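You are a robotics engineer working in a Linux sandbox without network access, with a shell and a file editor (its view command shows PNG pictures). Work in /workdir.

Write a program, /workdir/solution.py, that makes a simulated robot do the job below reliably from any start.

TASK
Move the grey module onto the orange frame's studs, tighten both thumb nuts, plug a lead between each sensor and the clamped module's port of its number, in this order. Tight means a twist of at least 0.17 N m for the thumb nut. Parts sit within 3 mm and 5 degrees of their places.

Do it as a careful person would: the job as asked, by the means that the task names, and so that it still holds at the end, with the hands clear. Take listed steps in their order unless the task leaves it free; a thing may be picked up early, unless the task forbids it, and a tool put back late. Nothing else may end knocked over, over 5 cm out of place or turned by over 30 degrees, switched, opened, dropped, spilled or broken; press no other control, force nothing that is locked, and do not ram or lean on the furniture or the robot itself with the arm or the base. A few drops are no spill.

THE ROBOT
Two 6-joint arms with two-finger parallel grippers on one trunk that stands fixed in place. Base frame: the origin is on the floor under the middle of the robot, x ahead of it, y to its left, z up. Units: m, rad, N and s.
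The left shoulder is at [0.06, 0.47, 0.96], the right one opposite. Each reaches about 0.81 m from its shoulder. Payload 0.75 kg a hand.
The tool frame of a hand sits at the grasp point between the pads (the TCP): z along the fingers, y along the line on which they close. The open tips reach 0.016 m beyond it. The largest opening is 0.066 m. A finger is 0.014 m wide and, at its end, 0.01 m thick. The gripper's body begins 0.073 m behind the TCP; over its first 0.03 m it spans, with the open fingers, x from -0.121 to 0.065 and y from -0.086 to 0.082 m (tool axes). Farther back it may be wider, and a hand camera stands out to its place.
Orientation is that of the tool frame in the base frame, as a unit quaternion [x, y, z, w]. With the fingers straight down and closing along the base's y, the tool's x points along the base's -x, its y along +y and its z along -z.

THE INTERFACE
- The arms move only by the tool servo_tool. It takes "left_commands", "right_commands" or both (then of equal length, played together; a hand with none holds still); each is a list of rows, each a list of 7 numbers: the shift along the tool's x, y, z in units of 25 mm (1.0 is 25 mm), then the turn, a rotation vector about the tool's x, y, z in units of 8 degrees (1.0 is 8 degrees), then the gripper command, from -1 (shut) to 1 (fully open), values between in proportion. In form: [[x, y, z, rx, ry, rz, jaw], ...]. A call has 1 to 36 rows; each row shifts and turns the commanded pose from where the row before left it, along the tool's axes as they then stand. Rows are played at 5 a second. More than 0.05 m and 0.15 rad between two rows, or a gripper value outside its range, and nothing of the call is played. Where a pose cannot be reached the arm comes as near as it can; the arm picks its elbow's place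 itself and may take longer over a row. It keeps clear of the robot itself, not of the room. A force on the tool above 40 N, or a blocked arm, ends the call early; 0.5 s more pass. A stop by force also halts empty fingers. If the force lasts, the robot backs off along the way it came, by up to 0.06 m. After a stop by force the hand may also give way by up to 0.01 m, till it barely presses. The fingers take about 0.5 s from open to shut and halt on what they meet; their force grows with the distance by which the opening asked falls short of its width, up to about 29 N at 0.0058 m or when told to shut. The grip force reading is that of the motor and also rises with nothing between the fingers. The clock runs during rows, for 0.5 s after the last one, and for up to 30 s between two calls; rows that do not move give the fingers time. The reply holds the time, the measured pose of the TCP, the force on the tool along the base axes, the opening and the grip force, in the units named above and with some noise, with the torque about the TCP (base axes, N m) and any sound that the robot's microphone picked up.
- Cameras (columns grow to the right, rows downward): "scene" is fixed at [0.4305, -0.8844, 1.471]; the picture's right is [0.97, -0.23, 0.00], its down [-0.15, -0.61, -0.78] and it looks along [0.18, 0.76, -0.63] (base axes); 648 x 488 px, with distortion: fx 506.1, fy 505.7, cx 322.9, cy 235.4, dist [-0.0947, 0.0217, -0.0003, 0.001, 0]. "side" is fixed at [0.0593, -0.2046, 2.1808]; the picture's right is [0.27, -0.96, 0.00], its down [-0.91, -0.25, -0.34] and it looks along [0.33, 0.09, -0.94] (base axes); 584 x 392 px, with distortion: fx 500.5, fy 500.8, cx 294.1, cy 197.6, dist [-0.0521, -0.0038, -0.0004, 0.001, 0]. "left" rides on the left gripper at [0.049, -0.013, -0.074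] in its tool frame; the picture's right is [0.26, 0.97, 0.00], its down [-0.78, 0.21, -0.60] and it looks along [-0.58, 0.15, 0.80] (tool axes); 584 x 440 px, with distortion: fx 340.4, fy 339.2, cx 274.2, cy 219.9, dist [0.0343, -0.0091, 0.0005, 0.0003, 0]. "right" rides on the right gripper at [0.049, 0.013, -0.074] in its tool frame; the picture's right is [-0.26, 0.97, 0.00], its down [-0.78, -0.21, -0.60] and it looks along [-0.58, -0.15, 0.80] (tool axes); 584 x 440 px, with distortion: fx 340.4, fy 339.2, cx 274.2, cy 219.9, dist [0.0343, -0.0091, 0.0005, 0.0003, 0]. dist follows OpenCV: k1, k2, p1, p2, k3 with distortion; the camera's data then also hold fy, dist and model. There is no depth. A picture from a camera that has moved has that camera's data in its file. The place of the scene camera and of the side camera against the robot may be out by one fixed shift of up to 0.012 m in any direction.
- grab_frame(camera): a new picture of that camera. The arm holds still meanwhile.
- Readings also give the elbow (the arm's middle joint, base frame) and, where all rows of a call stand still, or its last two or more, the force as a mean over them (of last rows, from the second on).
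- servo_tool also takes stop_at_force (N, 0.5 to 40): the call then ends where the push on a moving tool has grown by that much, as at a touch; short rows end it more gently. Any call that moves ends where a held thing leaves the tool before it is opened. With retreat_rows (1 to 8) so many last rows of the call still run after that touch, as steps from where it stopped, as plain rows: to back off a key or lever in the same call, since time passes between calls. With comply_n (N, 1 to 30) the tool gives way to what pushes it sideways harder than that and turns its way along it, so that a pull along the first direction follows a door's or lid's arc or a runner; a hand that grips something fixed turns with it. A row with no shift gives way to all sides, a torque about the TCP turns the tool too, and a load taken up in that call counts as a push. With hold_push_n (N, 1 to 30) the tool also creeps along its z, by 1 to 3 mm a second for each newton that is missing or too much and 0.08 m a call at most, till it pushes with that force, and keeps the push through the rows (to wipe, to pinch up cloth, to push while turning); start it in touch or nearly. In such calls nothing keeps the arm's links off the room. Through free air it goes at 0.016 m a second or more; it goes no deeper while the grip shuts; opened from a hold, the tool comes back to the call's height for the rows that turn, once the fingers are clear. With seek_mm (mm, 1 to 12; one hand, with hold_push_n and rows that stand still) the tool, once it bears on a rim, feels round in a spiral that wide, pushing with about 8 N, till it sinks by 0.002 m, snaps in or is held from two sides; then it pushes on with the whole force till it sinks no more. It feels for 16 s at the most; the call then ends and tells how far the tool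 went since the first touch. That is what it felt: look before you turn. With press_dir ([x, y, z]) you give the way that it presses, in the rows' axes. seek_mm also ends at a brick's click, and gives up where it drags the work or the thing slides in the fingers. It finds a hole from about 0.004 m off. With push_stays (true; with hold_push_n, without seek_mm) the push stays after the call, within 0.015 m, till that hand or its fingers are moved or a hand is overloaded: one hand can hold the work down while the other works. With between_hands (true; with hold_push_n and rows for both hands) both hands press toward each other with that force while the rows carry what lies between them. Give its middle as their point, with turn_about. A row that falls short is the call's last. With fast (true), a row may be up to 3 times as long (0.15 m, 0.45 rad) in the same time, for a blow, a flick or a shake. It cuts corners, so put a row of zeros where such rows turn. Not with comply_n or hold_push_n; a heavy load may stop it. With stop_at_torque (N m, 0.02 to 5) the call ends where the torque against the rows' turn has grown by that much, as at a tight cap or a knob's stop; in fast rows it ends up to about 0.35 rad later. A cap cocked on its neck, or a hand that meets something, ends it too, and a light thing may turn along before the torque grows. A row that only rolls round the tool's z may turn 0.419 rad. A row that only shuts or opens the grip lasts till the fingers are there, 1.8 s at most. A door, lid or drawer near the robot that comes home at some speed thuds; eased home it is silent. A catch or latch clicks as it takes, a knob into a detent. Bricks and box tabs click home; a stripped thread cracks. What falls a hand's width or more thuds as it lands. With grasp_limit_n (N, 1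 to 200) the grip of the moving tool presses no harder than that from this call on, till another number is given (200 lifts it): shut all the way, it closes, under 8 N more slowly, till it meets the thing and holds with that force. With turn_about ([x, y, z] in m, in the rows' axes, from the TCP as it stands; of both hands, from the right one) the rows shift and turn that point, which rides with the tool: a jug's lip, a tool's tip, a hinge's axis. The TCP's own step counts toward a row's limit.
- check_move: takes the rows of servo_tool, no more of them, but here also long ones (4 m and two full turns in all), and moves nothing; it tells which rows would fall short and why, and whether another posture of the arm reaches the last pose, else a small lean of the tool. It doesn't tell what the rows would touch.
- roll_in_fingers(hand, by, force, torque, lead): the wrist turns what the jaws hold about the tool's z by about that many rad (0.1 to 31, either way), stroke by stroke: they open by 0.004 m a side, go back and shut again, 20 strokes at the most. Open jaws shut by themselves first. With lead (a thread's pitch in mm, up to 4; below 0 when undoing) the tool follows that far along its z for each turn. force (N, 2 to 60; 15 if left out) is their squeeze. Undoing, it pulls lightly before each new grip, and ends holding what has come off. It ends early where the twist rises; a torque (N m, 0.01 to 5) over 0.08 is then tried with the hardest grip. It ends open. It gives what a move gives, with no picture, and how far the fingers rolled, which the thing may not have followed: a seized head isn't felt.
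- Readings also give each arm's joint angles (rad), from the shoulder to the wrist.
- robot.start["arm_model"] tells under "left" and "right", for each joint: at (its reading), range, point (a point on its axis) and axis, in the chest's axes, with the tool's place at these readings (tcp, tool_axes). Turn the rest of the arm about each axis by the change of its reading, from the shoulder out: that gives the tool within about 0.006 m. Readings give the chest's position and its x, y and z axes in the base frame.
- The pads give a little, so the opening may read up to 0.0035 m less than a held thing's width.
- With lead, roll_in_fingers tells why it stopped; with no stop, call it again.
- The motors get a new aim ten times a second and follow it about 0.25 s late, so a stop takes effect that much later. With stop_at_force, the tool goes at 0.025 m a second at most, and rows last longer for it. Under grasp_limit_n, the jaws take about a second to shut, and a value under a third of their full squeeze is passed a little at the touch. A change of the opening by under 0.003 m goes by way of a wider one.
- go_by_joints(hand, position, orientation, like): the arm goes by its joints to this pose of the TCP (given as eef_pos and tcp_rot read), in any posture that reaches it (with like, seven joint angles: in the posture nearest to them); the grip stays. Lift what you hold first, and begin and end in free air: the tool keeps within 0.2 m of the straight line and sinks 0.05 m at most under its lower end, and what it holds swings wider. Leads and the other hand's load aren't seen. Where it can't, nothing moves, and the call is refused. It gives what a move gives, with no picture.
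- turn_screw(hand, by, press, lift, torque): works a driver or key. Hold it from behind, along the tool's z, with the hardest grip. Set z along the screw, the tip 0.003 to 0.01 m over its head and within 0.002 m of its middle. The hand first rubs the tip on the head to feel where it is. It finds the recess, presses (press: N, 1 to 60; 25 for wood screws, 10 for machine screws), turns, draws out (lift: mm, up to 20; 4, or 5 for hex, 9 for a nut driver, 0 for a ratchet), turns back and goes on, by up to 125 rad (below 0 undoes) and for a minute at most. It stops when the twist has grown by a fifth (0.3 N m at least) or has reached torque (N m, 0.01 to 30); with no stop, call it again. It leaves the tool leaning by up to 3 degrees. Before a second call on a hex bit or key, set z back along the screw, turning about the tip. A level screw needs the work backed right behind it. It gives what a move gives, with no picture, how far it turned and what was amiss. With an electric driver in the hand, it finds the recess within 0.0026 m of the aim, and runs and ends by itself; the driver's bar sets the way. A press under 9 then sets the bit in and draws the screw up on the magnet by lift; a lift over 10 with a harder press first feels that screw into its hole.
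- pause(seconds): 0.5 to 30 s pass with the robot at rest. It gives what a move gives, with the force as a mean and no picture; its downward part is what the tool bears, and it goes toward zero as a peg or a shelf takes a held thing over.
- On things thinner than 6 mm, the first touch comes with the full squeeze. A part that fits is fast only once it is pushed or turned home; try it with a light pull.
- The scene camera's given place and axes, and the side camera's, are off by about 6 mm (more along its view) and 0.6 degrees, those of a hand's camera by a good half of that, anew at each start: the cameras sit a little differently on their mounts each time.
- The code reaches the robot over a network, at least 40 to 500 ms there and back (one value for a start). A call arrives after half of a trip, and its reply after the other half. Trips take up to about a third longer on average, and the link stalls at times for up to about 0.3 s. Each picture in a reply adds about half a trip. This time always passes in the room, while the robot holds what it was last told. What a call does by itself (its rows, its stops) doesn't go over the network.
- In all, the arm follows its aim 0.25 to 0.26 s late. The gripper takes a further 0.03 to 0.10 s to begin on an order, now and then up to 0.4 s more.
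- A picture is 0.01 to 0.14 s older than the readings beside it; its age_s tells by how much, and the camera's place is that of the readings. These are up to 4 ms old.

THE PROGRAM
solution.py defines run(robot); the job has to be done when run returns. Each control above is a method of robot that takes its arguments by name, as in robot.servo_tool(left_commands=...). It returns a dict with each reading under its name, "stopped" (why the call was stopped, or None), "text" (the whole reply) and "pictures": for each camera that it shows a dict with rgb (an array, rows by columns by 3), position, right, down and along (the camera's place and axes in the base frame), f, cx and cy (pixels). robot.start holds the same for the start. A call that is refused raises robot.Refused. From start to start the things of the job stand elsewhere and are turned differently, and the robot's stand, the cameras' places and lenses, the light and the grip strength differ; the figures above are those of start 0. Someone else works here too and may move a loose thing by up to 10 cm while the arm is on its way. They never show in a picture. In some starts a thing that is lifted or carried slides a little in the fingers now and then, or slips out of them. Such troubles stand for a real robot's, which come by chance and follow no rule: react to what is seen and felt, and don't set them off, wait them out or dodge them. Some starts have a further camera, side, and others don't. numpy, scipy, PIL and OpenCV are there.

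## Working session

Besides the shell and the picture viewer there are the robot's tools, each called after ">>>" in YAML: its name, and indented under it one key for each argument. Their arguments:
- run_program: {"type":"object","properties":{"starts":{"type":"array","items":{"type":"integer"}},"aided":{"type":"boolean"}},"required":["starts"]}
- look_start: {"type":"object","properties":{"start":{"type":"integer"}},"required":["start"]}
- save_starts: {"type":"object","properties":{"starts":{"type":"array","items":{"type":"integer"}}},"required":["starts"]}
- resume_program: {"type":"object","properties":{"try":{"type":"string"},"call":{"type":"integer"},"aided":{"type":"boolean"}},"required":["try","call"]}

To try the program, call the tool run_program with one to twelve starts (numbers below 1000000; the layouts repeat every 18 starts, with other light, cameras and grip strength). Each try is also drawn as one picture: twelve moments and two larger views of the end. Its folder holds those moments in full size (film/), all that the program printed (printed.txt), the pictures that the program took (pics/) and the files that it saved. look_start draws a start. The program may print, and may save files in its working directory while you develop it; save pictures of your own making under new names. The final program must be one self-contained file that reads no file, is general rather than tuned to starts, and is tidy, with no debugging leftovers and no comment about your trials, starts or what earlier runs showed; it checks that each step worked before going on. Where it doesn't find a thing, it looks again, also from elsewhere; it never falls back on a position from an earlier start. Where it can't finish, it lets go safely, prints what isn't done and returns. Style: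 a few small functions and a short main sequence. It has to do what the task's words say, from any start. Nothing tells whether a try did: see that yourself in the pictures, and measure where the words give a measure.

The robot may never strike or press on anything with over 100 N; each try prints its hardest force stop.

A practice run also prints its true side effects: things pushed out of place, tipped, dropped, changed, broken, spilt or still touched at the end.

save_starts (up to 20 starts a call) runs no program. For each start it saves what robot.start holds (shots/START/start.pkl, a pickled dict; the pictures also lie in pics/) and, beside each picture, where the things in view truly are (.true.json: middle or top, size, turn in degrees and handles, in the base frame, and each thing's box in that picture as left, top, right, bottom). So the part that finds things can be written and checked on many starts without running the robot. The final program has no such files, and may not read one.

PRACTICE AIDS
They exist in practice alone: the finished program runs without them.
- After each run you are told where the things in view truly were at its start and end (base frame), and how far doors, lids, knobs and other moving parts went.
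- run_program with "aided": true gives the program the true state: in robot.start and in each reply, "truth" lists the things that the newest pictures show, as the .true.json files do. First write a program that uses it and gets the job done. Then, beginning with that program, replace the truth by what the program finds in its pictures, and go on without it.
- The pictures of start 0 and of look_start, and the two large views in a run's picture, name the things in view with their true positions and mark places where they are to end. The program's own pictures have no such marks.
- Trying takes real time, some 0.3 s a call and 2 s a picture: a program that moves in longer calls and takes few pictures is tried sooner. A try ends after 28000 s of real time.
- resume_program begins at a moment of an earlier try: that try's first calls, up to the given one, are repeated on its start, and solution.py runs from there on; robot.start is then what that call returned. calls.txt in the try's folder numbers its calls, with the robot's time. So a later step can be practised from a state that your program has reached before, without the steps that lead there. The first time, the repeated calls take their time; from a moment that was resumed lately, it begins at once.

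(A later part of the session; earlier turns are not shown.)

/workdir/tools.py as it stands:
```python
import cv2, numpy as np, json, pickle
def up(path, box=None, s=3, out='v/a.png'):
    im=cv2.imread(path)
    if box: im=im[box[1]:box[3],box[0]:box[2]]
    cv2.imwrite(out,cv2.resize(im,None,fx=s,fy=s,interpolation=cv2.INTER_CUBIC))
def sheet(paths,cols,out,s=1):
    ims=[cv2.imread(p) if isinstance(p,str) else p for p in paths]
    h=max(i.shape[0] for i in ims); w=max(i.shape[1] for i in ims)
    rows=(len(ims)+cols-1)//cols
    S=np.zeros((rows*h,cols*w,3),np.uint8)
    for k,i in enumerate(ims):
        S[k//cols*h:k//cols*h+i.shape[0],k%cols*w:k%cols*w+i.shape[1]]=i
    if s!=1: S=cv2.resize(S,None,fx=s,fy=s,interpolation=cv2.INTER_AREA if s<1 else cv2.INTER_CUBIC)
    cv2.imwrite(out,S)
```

View /workdir/v/a.png

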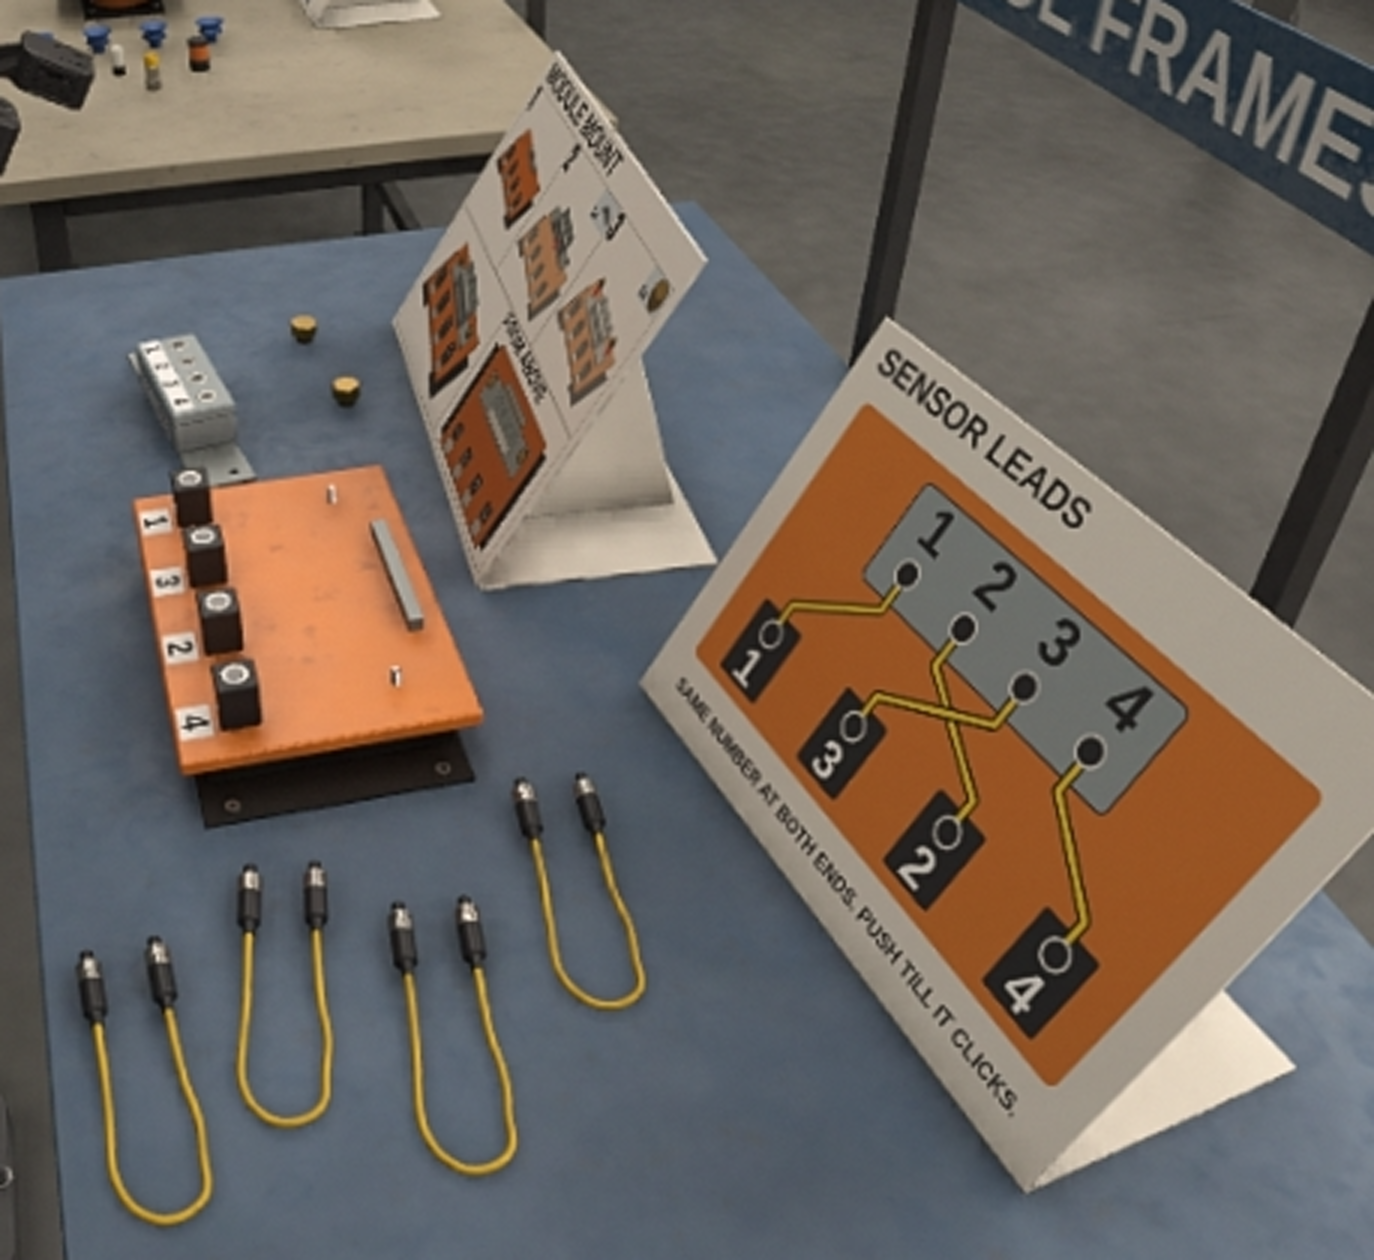

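View /workdir/v/b.png

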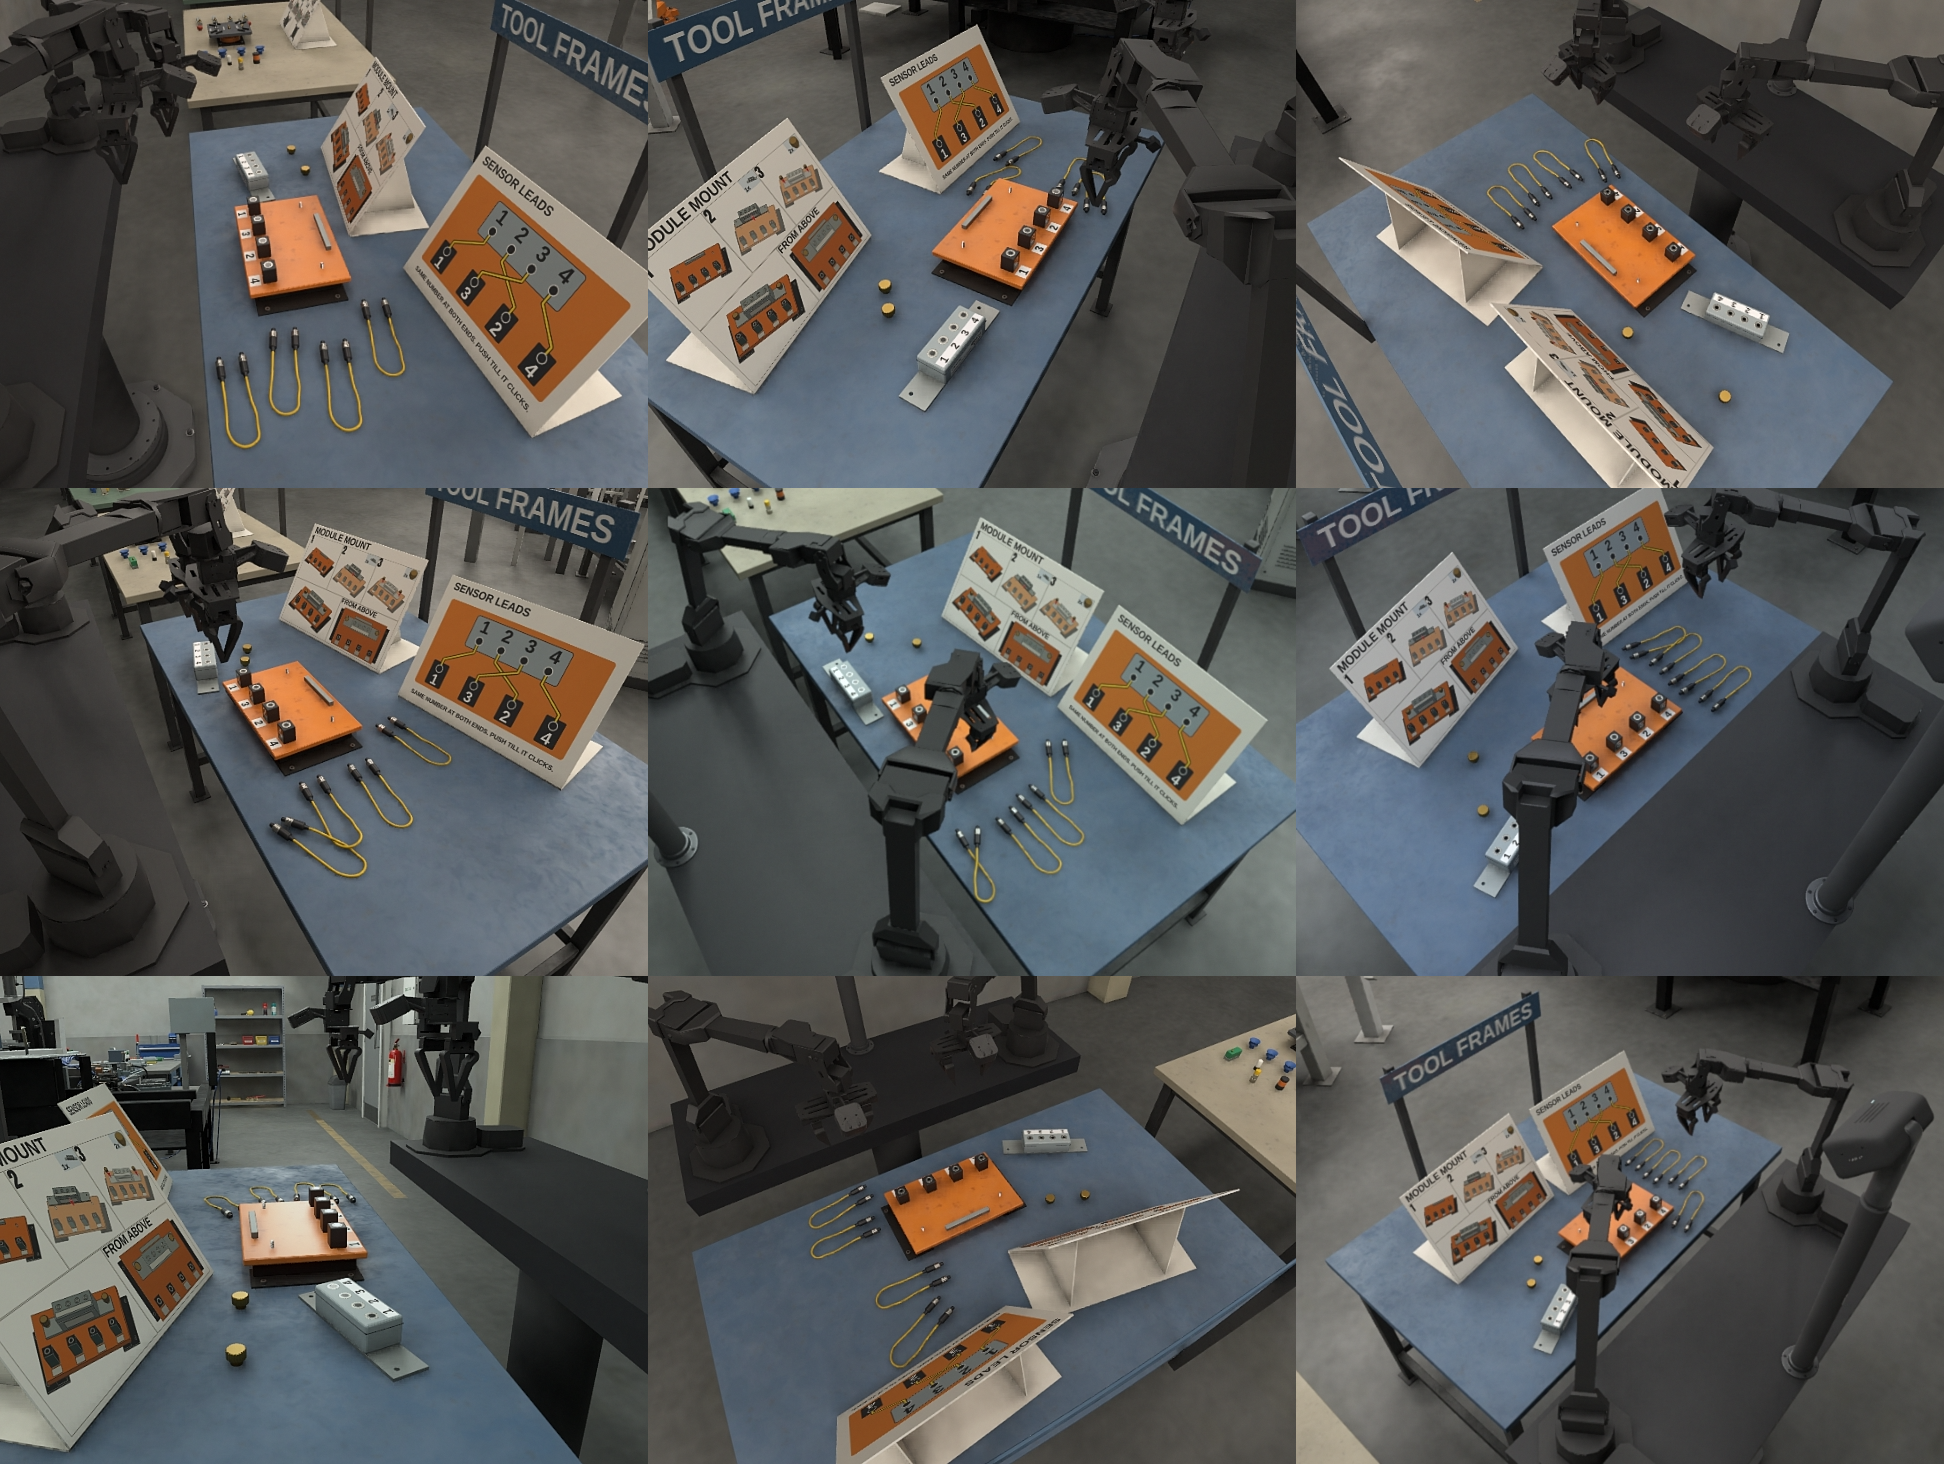

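View /workdir/v/c.png

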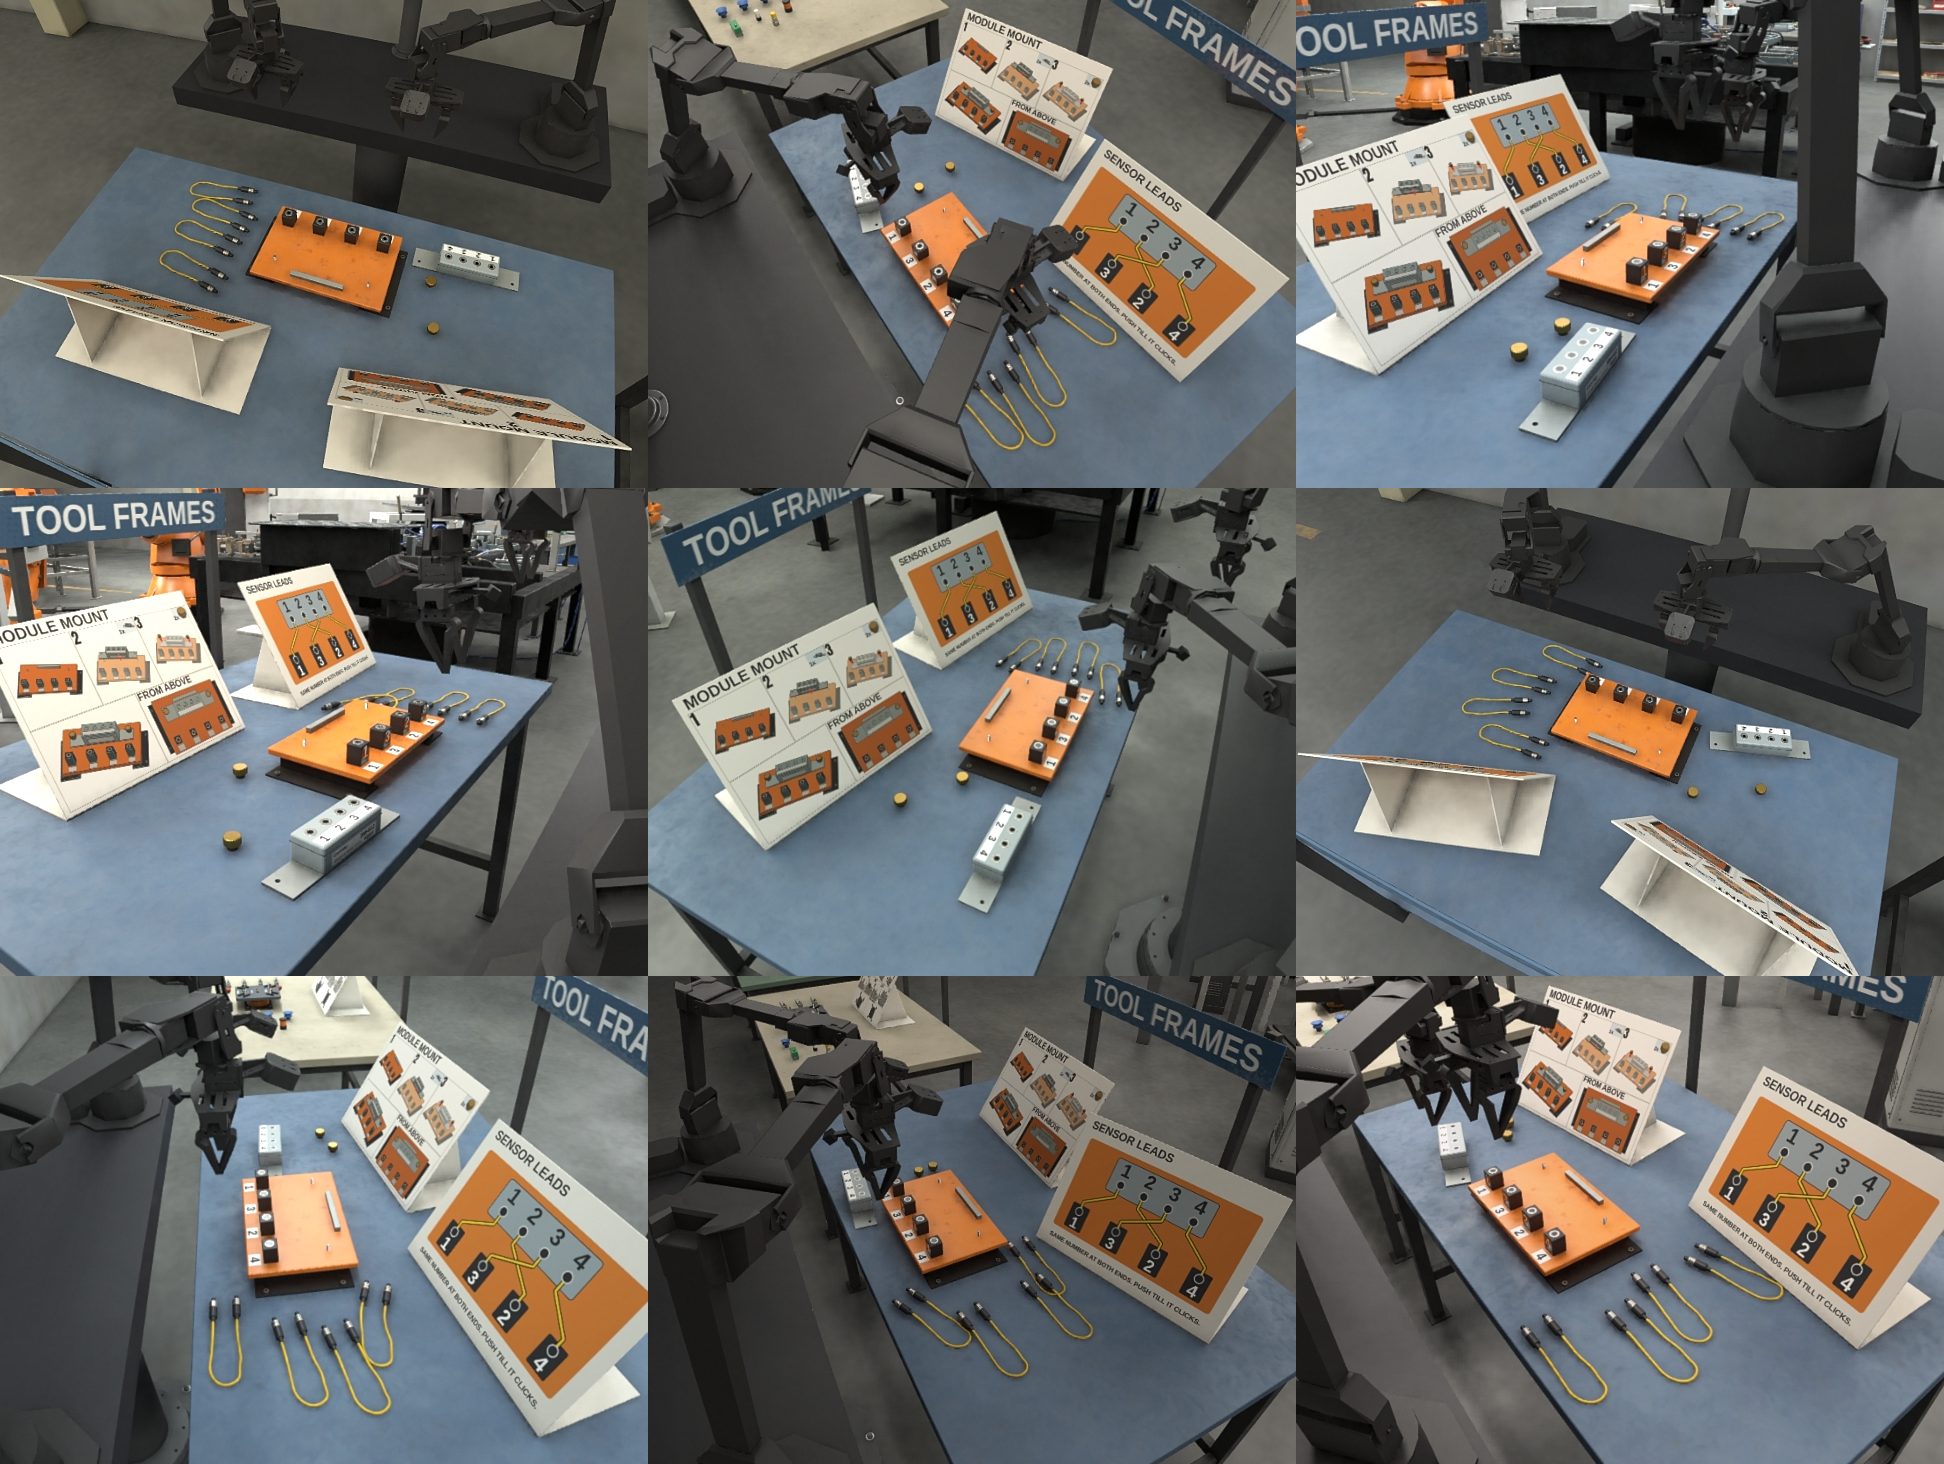

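```bash
cd /workdir; python3 -c "
import json,glob,pickle,numpy as np
for s in range(18):
    T={}
    for f in glob.glob('shots/%d/pics/*.true.json'%s):
        for t in json.load(open(f))['things']:
            T[(t['name'],tuple(t['centre']))]=t
    d=pickle.load(open('shots/%d/start.pkl'%s,'rb'))
    print('start',s,list(d['pictures']),d['left_eef_pos'],d['right_eef_pos'],d['chest position'],d['arm_model']['left']['point'][1], 'f',d['pictures']['left']['f'],d['pictures']['left']['rgb'].shape)
    for n in ['small electronic module','thumb nut','lead plug']:
        print('   ',n[:10],[(tuple(t['centre']),t['yaw']) for k,t in sorted(T.items()) if k[0]==n])
    print('   other',set(k[0] for k in T)-{'small electronic module','thumb nut','lead plug','sensor lead'})
"
python3 -c "
from tools import *
sheet(['shots/%d/pics/000_%s.png'%(i,c) for i in range(1,7) for c in ('left','right')],4,'v/b.png',0.8)
"
```

```text
start 0 ['scene', 'right', 'left', 'side'] [0.3421, 0.0873, 1.0139] [0.2928, -0.1988, 1.0965] [0.0, -0.0001, 0.96] [0.06, 0.47, 0.0] f 340.4 (440, 584, 3)
    small elec [((0.513, 0.278, 0.763), -82.0)]
    thumb nut [((0.64, 0.387, 0.75), -145.0), ((0.655, 0.264, 0.75), -114.0)]
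    lead plug [((0.379, -0.334, 0.747), 178.0), ((0.419, -0.333, 0.747), -179.0), ((0.478, -0.29, 0.747), 166.0), ((0.517, -0.297, 0.747), 169.0), ((0.561, -0.341, 0.747), 169.0), ((0.601, -0.346, 0.747), 172.0), ((0.663, -0.26, 0.747), 169.0), ((0.703, -0.265, 0.747), 172.0)]
   other set()
start 1 ['scene', 'right', 'left', 'side'] [0.3444, 0.0798, 1.0316] [0.3401, -0.2432, 1.0979] [0.0001, -0.0, 0.9601] [0.06, 0.47, 0.0] f 340.4 (440, 584, 3)
    small elec [((0.503, 0.264, 0.763), -92.0)]
    thumb nut [((0.65, 0.25, 0.75), 91.0), ((0.692, 0.204, 0.75), -56.0)]
    lead plug [((0.403, -0.257, 0.747), 19.0), ((0.441, -0.244, 0.747), 20.0), ((0.485, -0.293, 0.747), 6.0), ((0.525, -0.29, 0.747), -177.0), ((0.669, -0.177, 0.747), -171.0), ((0.676, -0.331, 0.747), 168.0), ((0.709, -0.17, 0.747), 10.0), ((0.715, -0.338, 0.747), 167.0)]
   other set()
start 2 ['scene', 'right', 'left', 'side'] [0.3169, 0.1573, 1.0525] [0.3702, -0.1923, 1.0108] [0.0001, 0.0002, 0.9599] [0.06, 0.47, 0.0] f 340.4 (440, 584, 3)
    small elec [((0.446, 0.367, 0.763), -69.0)]
    thumb nut [((0.596, 0.462, 0.75), -61.0), ((0.646, 0.225, 0.75), -57.0)]
    lead plug [((0.34, -0.148, 0.747), -19.0), ((0.377, -0.162, 0.747), 157.0), ((0.431, -0.214, 0.747), 177.0), ((0.471, -0.213, 0.747), 180.0), ((0.53, -0.22, 0.747), 170.0), ((0.57, -0.224, 0.747), 173.0), ((0.607, -0.192, 0.747), 178.0), ((0.647, -0.192, 0.747), 179.0)]
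   other set()
start 3 ['scene', 'right', 'left', 'side'] [0.3515, 0.0016, 0.9782] [0.325, -0.2636, 1.0532] [0.0001, 0.0, 0.9599] [0.06, 0.47, 0.0] f 340.4 (440, 584, 3)
    small elec [((0.403, 0.197, 0.763), -105.0)]
    thumb nut [((0.499, 0.16, 0.75), -100.0), ((0.529, 0.221, 0.75), -42.0)]
    lead plug [((0.345, -0.396, 0.747), -159.0), ((0.373, -0.39, 0.748), -81.0), ((0.425, -0.332, 0.747), -4.0), ((0.463, -0.332, 0.747), -4.0), ((0.531, -0.333, 0.747), 171.0), ((0.571, -0.337, 0.747), 174.0), ((0.658, -0.254, 0.747), -171.0), ((0.697, -0.245, 0.747), -168.0)]
   other set()
start 4 ['scene', 'right', 'left', 'side'] [0.2712, 0.1015, 1.0721] [0.3705, -0.1911, 0.9815] [-0.0001, 0.0001, 0.96] [0.06, 0.47, 0.0] f 340.4 (440, 584, 3)
    small elec [((0.314, 0.247, 0.763), -90.0)]
    thumb nut [((0.444, 0.385, 0.75), -88.0), ((0.54, 0.29, 0.75), -38.0)]
    lead plug [((0.303, -0.273, 0.749), -22.0), ((0.333, -0.285, 0.747), -37.0), ((0.396, -0.298, 0.747), 3.0), ((0.437, -0.292, 0.747), 3.0), ((0.471, -0.275, 0.747), -178.0), ((0.51, -0.271, 0.747), -175.0), ((0.61, -0.192, 0.747), 142.0), ((0.643, -0.214, 0.747), 145.0)]
   other set()
start 5 ['scene', 'right', 'left', 'side'] [0.3468, 0.0629, 0.98] [0.3208, -0.2685, 1.1085] [-0.0, -0.0, 0.96] [0.06, 0.47, 0.0] f 340.4 (440, 584, 3)
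    small elec [((0.343, 0.288, 0.763), -74.0)]
    thumb nut [((0.447, 0.29, 0.75), -2.0), ((0.572, 0.215, 0.75), -80.0)]
    lead plug [((0.259, -0.294, 0.747), 176.0), ((0.299, -0.294, 0.747), 178.0), ((0.347, -0.281, 0.747), 169.0), ((0.387, -0.286, 0.747), 172.0), ((0.428, -0.3, 0.747), -2.0), ((0.468, -0.304, 0.748), -53.0), ((0.512, -0.287, 0.747), -21.0), ((0.548, -0.296, 0.747), -20.0)]
   other set()
start 6 ['scene', 'right', 'left', 'side'] [0.2861, 0.0385, 1.0372] [0.3682, -0.3232, 1.0359] [-0.0002, -0.0001, 0.96] [0.06, 0.47, 0.0] f 340.4 (440, 584, 3)
    small elec [((0.457, 0.217, 0.763), -71.0)]
    thumb nut [((0.608, 0.127, 0.75), 19.0), ((0.616, 0.271, 0.75), 82.0)]
    lead plug [((0.339, -0.363, 0.747), -180.0), ((0.379, -0.36, 0.747), -177.0), ((0.424, -0.38, 0.747), 169.0), ((0.464, -0.385, 0.747), 172.0), ((0.505, -0.367, 0.747), -175.0), ((0.544, -0.361, 0.747), -172.0), ((0.589, -0.311, 0.747), -163.0), ((0.627, -0.297, 0.747), -160.0)]
   other set()
start 7 ['scene', 'right', 'left', 'side'] [0.3364, 0.1098, 1.0482] [0.3684, -0.1959, 1.0322] [-0.0001, 0.0001, 0.96] [0.06, 0.47, 0.0] f 340.4 (440, 584, 3)
    small elec [((0.385, 0.332, 0.763), -116.0)]
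    thumb nut [((0.556, 0.231, 0.75), -107.0), ((0.59, 0.32, 0.75), -73.0)]
    lead plug [((0.28, -0.204, 0.747), -176.0), ((0.319, -0.199, 0.747), -173.0), ((0.384, -0.222, 0.747), 176.0), ((0.424, -0.222, 0.747), 179.0), ((0.587, -0.127, 0.747), 174.0), ((0.627, -0.128, 0.747), 177.0), ((0.672, -0.17, 0.747), -161.0), ((0.709, -0.154, 0.747), -158.0)]
   other set()
start 8 ['scene', 'right', 'left', 'side'] [0.3484, 0.0521, 0.9795] [0.3184, -0.2711, 1.1119] [-0.0001, -0.0002, 0.9601] [0.06, 0.47, 0.0] f 340.4 (440, 584, 3)
    small elec [((0.369, 0.228, 0.763), -71.0)]
    thumb nut [((0.495, 0.216, 0.75), 108.0), ((0.538, 0.146, 0.75), -104.0)]
    lead plug [((0.288, -0.242, 0.747), -169.0), ((0.327, -0.231, 0.747), -166.0), ((0.401, -0.374, 0.747), 178.0), ((0.441, -0.372, 0.747), -179.0), ((0.479, -0.341, 0.747), -180.0), ((0.519, -0.338, 0.747), -177.0), ((0.56, -0.35, 0.747), 179.0), ((0.6, -0.348, 0.747), -178.0)]
   other {'leaflet'}
start 9 ['scene', 'right', 'left', 'side'] [0.3276, 0.133, 1.0032] [0.3682, -0.196, 1.0333] [0.0001, 0.0001, 0.96] [0.06, 0.47, 0.0] f 340.4 (440, 584, 3)
    small elec [((0.463, 0.308, 0.763), -88.0)]
    thumb nut [((0.529, 0.237, 0.75), -65.0), ((0.64, 0.264, 0.75), 108.0)]
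    lead plug [((0.406, -0.268, 0.747), -179.0), ((0.446, -0.264, 0.747), -176.0), ((0.484, -0.231, 0.747), 168.0), ((0.524, -0.237, 0.747), 171.0), ((0.562, -0.238, 0.747), 168.0), ((0.602, -0.244, 0.747), 171.0), ((0.661, -0.227, 0.747), 165.0), ((0.7, -0.235, 0.747), 168.0)]
   other set()
start 10 ['scene', 'right', 'left', 'side'] [0.3435, 0.0808, 1.0169] [0.3889, -0.2432, 1.0054] [0.0002, -0.0001, 0.9599] [0.06, 0.47, 0.0] f 340.4 (440, 584, 3)
    small elec [((0.379, 0.298, 0.763), -107.0)]
    thumb nut [((0.499, 0.225, 0.75), 74.0), ((0.603, 0.24, 0.75), 53.0)]
    lead plug [((0.291, -0.256, 0.747), 10.0), ((0.331, -0.249, 0.747), 10.0), ((0.369, -0.279, 0.747), 177.0), ((0.409, -0.282, 0.747), 176.0), ((0.447, -0.235, 0.747), 166.0), ((0.487, -0.241, 0.747), 170.0), ((0.561, -0.215, 0.747), -166.0), ((0.599, -0.202, 0.747), -163.0)]
   other {'wiring chart'}
start 11 ['scene', 'right', 'left', 'side'] [0.322, 0.1465, 1.0593] [0.3303, -0.1228, 0.9809] [0.0001, -0.0001, 0.9601] [0.06, 0.47, 0.0] f 340.4 (440, 584, 3)
    small elec [((0.364, 0.373, 0.763), -84.0)]
    thumb nut [((0.451, 0.295, 0.75), -77.0), ((0.467, 0.38, 0.75), 92.0)]
    lead plug [((0.305, -0.187, 0.747), 165.0), ((0.344, -0.195, 0.747), 168.0), ((0.396, -0.19, 0.747), 167.0), ((0.436, -0.196, 0.747), 170.0), ((0.479, -0.211, 0.747), -163.0), ((0.517, -0.196, 0.747), -160.0), ((0.593, -0.086, 0.747), 178.0), ((0.633, -0.084, 0.747), -179.0)]
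   other set()
start 12 ['scene', 'right', 'left', 'side'] [0.3474, 0.0604, 0.9793] [0.357, -0.2892, 1.0596] [-0.0001, -0.0, 0.9601] [0.06, 0.47, 0.0] f 340.4 (440, 584, 3)
    small elec [((0.426, 0.234, 0.763), -95.0)]
    thumb nut [((0.543, 0.313, 0.75), -66.0), ((0.672, 0.146, 0.75), -43.0)]
    lead plug [((0.412, -0.321, 0.747), 173.0), ((0.452, -0.323, 0.747), 176.0), ((0.5, -0.325, 0.747), 173.0), ((0.54, -0.327, 0.747), 176.0), ((0.626, -0.277, 0.747), 173.0), ((0.665, -0.282, 0.747), -6.0), ((0.68, -0.204, 0.747), 166.0), ((0.719, -0.214, 0.747), -14.0)]
   other set()
start 13 ['scene', 'right', 'left', 'side'] [0.3435, 0.0823, 0.9801] [0.2585, -0.1309, 1.1015] [-0.0, -0.0, 0.96] [0.06, 0.47, 0.0] f 340.4 (440, 584, 3)
    small elec [((0.478, 0.313, 0.763), 90.0)]
    thumb nut [((0.614, 0.202, 0.75), -9.0), ((0.695, 0.303, 0.75), -142.0)]
    lead plug [((0.397, -0.191, 0.747), -171.0), ((0.436, -0.182, 0.747), -168.0), ((0.487, -0.265, 0.747), -177.0), ((0.527, -0.26, 0.747), -174.0), ((0.576, -0.245, 0.747), -178.0), ((0.616, -0.241, 0.747), -175.0), ((0.669, -0.205, 0.747), 166.0), ((0.709, -0.212, 0.747), 169.0)]
   other set()
start 14 ['scene', 'right', 'left', 'side'] [0.3502, 0.0441, 1.0005] [0.388, -0.3046, 1.0126] [-0.0002, 0.0001, 0.9601] [0.06, 0.47, 0.0] f 340.4 (440, 584, 3)
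    small elec [((0.358, 0.268, 0.763), -73.0)]
    thumb nut [((0.481, 0.299, 0.75), 167.0), ((0.552, 0.16, 0.75), -48.0)]
    lead plug [((0.287, -0.214, 0.747), 168.0), ((0.327, -0.219, 0.747), 171.0), ((0.391, -0.301, 0.747), -178.0), ((0.431, -0.298, 0.747), -176.0), ((0.479, -0.328, 0.747), -162.0), ((0.516, -0.313, 0.747), -159.0), ((0.57, -0.226, 0.747), 178.0), ((0.61, -0.225, 0.747), -179.0)]
   other {'wiring chart'}
start 15 ['scene', 'right', 'left', 'side'] [0.3291, 0.1282, 1.0308] [0.3334, -0.1134, 1.0456] [-0.0, -0.0001, 0.9598] [0.06, 0.47, 0.0] f 340.4 (440, 584, 3)
    small elec [((0.424, 0.362, 0.763), -93.0)]
    thumb nut [((0.557, 0.422, 0.75), -46.0), ((0.579, 0.348, 0.75), 122.0)]
    lead plug [((0.286, -0.143, 0.747), 175.0), ((0.326, -0.144, 0.747), 178.0), ((0.392, -0.203, 0.747), -175.0), ((0.432, -0.196, 0.747), -172.0), ((0.474, -0.232, 0.747), -171.0), ((0.513, -0.224, 0.747), 12.0), ((0.554, -0.139, 0.747), 159.0), ((0.591, -0.154, 0.747), 158.0)]
   other set()
start 16 ['scene', 'right', 'left', 'side'] [0.3816, 0.1682, 0.981] [0.3248, -0.1385, 1.0598] [-0.0, -0.0001, 0.9601] [0.06, 0.47, 0.0] f 340.4 (440, 584, 3)
    small elec [((0.362, 0.245, 0.763), -97.0)]
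    thumb nut [((0.537, 0.266, 0.75), 100.0), ((0.58, 0.271, 0.75), 96.0)]
    lead plug [((0.339, -0.143, 0.747), -158.0), ((0.376, -0.126, 0.747), -158.0), ((0.435, -0.227, 0.747), -174.0), ((0.475, -0.222, 0.747), -174.0), ((0.586, -0.214, 0.747), -177.0), ((0.616, -0.098, 0.747), 176.0), ((0.626, -0.209, 0.747), -174.0), ((0.656, -0.098, 0.747), 179.0)]
   other set()
start 17 ['scene', 'right', 'left', 'side'] [0.3512, 0.0233, 0.9792] [0.3441, -0.2373, 1.0846] [0.0001, 0.0002, 0.96] [0.06, 0.47, 0.0] f 340.4 (440, 584, 3)
    small elec [((0.444, 0.23, 0.763), -109.0)]
    thumb nut [((0.571, 0.212, 0.75), -79.0), ((0.602, 0.264, 0.75), -66.0)]
    lead plug [((0.326, -0.328, 0.747), 177.0), ((0.366, -0.328, 0.747), 180.0), ((0.451, -0.379, 0.747), 178.0), ((0.491, -0.378, 0.747), -179.0), ((0.533, -0.337, 0.747), 171.0), ((0.573, -0.34, 0.747), 174.0), ((0.642, -0.359, 0.747), 18.0), ((0.68, -0.345, 0.747), 19.0)]
   other set()
```

View /workdir/v/b.png

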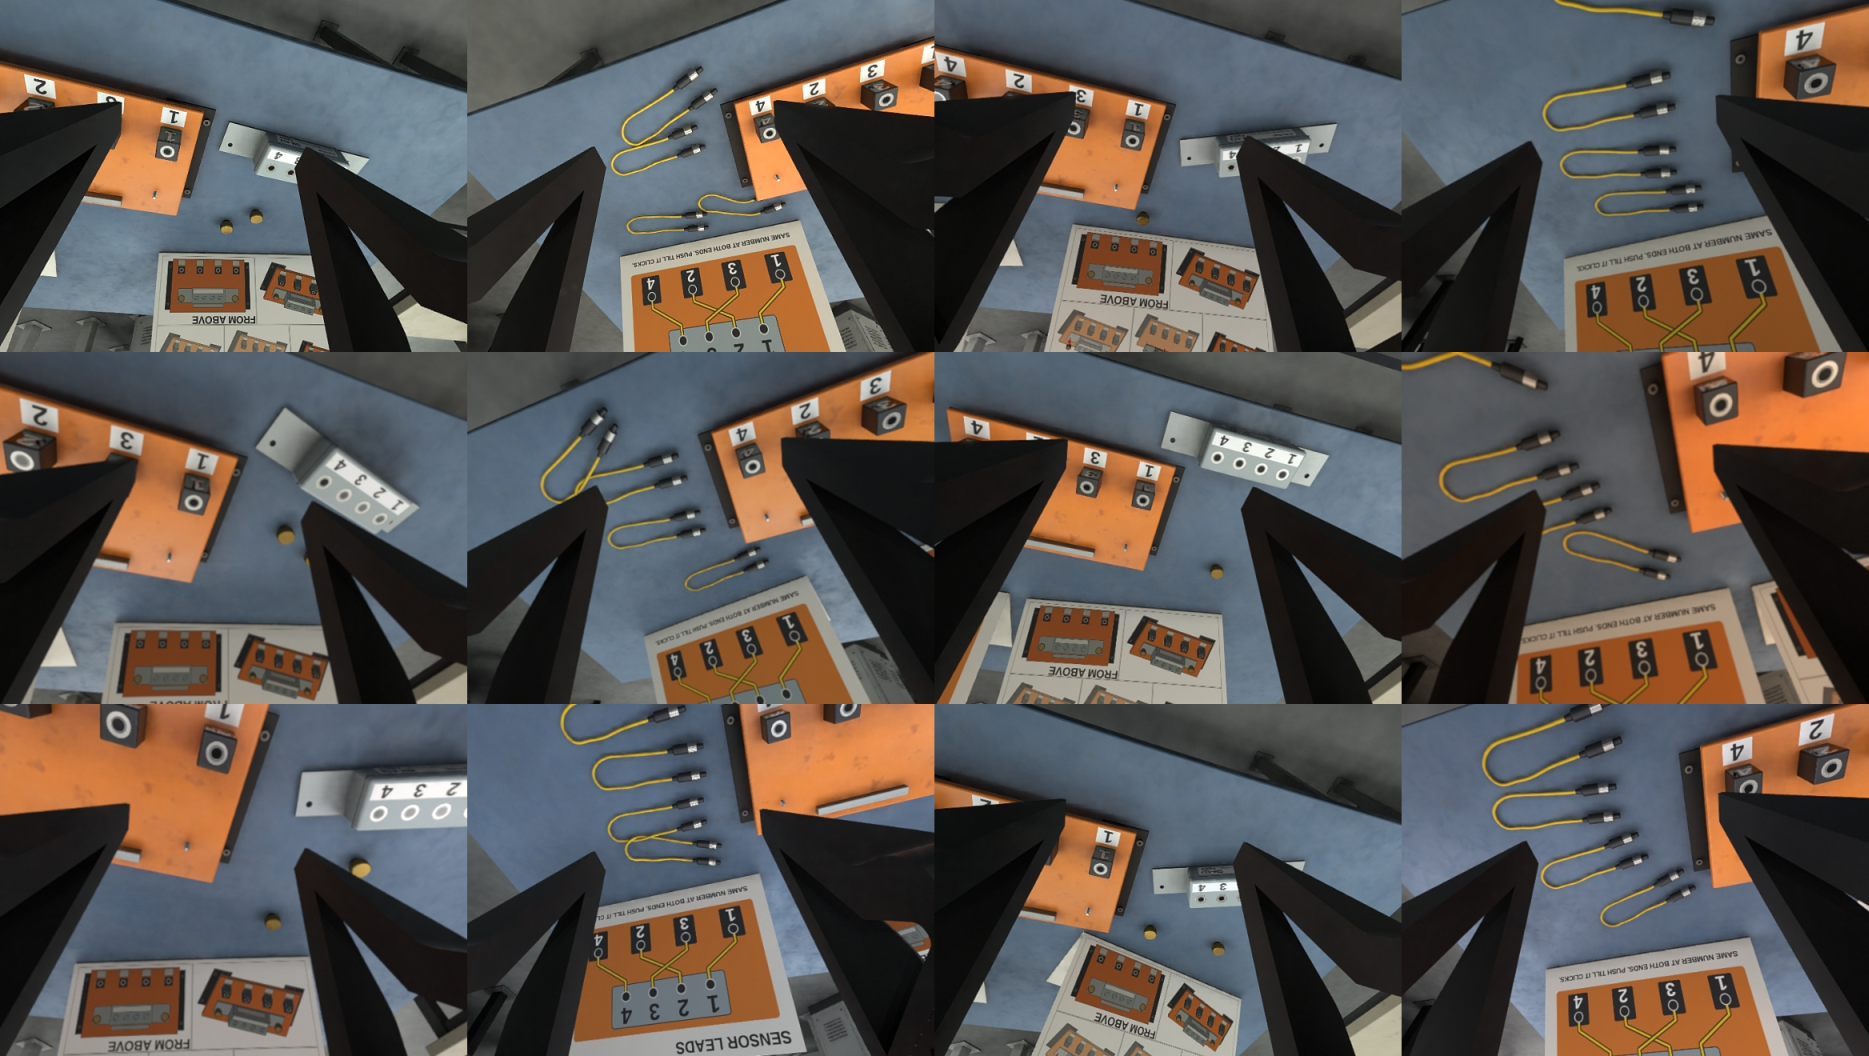

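>>> look_start:
  start: 13

```text
time: 0.0
left_eef_pos: [0.3435, 0.0823, 0.9801]
left_tcp_rot: [0.003, 1.0, 0.009, -0.007]
left_force: [-0.3, 0.4, 0.3]
left_wrist_torque: [0.03, 0.02, 0.03]
left_gripper_width: 0.066
left_gripper_force: 0.0
left_joint angles: [0.939, 0.457, 0.0, 1.19, 0.002, 1.517, 0.932]
left_elbow: [0.169, 0.3213, 1.2026]
right_eef_pos: [0.2585, -0.1309, 1.1015]
right_tcp_rot: [-0.003, 1.0, -0.01, -0.005]
right_force: [0.2, -0.4, 0.4]
right_wrist_torque: [-0.02, -0.01, 0.01]
right_gripper_width: 0.066
right_gripper_force: 0.0
right_joint angles: [1.042, 0.143, 0.0, 1.251, 0.0, 1.768, 1.037]
right_elbow: [0.112, -0.384, 1.2469]
chest position: [-0.0, -0.0, 0.96]
chest axes: [[1.0, 0.0, 0.0], [0.0, 1.0, 0.0], [0.0, 0.0, 1.0]]
pictures: runs/002_start13/pics/000_scene.png, runs/002_start13/pics/000_right.png, runs/002_start13/pics/000_left.png, runs/002_start13/pics/000_side.png
```

```bash
cd /workdir; python3 -c "
from tools import *
up('shots/6/pics/000_scene.png',(0,80,450,488),3,'v/a.png')
import json,glob
for s in (8,10,14):
  for f in glob.glob('shots/%d/pics/*.true.json'%s):
    for t in json.load(open(f))['things']:
        if t['name'] in ('leaflet','wiring chart'): print(s,t)
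"; ls pics
```

```text
8 {'name': 'leaflet', 'centre': [0.766, 0.144, 0.873], 'size': [0.42, 0.193, 0.265], 'yaw': -86.0, 'tilt': 0, 'foot_top_z': [0.74, 1.005], 'box': [324, 252, 546, 394]}
8 {'name': 'leaflet', 'centre': [0.766, 0.144, 0.873], 'size': [0.42, 0.193, 0.265], 'yaw': -86.0, 'tilt': 0, 'foot_top_z': [0.74, 1.005], 'box': [103, 137, 258, 309]}
8 {'name': 'leaflet', 'centre': [0.766, 0.144, 0.873], 'size': [0.42, 0.193, 0.265], 'yaw': -86.0, 'tilt': 0, 'foot_top_z': [0.74, 1.005], 'box': [533, 238, 586, 287]}
8 {'name': 'leaflet', 'centre': [0.766, 0.144, 0.873], 'size': [0.42, 0.193, 0.265], 'yaw': -86.0, 'tilt': 0, 'foot_top_z': [0.74, 1.005], 'box': [52, 288, 410, 455]}
10 {'name': 'wiring chart', 'centre': [0.751, -0.277, 0.873], 'size': [0.42, 0.193, 0.265], 'yaw': -85.0, 'tilt': 0, 'foot_top_z': [0.74, 1.005], 'box': [67, 135, 249, 268]}
10 {'name': 'wiring chart', 'centre': [0.751, -0.277, 0.873], 'size': [0.42, 0.193, 0.265], 'yaw': -85.0, 'tilt': 0, 'foot_top_z': [0.74, 1.005], 'box': [401, 138, 641, 384]}
10 {'name': 'wiring chart', 'centre': [0.751, -0.277, 0.873], 'size': [0.42, 0.193, 0.265], 'yaw': -85.0, 'tilt': 0, 'foot_top_z': [0.74, 1.005], 'box': [163, 229, 534, 456]}
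10 {'name': 'wiring chart', 'centre': [0.751, -0.277, 0.873], 'size': [0.42, 0.193, 0.265], 'yaw': -85.0, 'tilt': 0, 'foot_top_z': [0.74, 1.005], 'box': [-39, 243, 131, 457]}
14 {'name': 'wiring chart', 'centre': [0.79, -0.316, 0.873], 'size': [0.42, 0.193, 0.265], 'yaw': -72.0, 'tilt': 0, 'foot_top_z': [0.74, 1.005], 'box': [307, 1, 495, 149]}
14 {'name': 'wiring chart', 'centre': [0.79, -0.316, 0.873], 'size': [0.42, 0.193, 0.265], 'yaw': -72.0, 'tilt': 0, 'foot_top_z': [0.74, 1.005], 'box': [2, 265, 260, 368]}
14 {'name': 'wiring chart', 'centre': [0.79, -0.316, 0.873], 'size': [0.42, 0.193, 0.265], 'yaw': -72.0, 'tilt': 0, 'foot_top_z': [0.74, 1.005], 'box': [168, 229, 556, 456]}
14 {'name': 'wiring chart', 'centre': [0.79, -0.316, 0.873], 'size': [0.42, 0.193, 0.265], 'yaw': -72.0, 'tilt': 0, 'foot_top_z': [0.74, 1.005], 'box': [-39, 268, 106, 457]}
```

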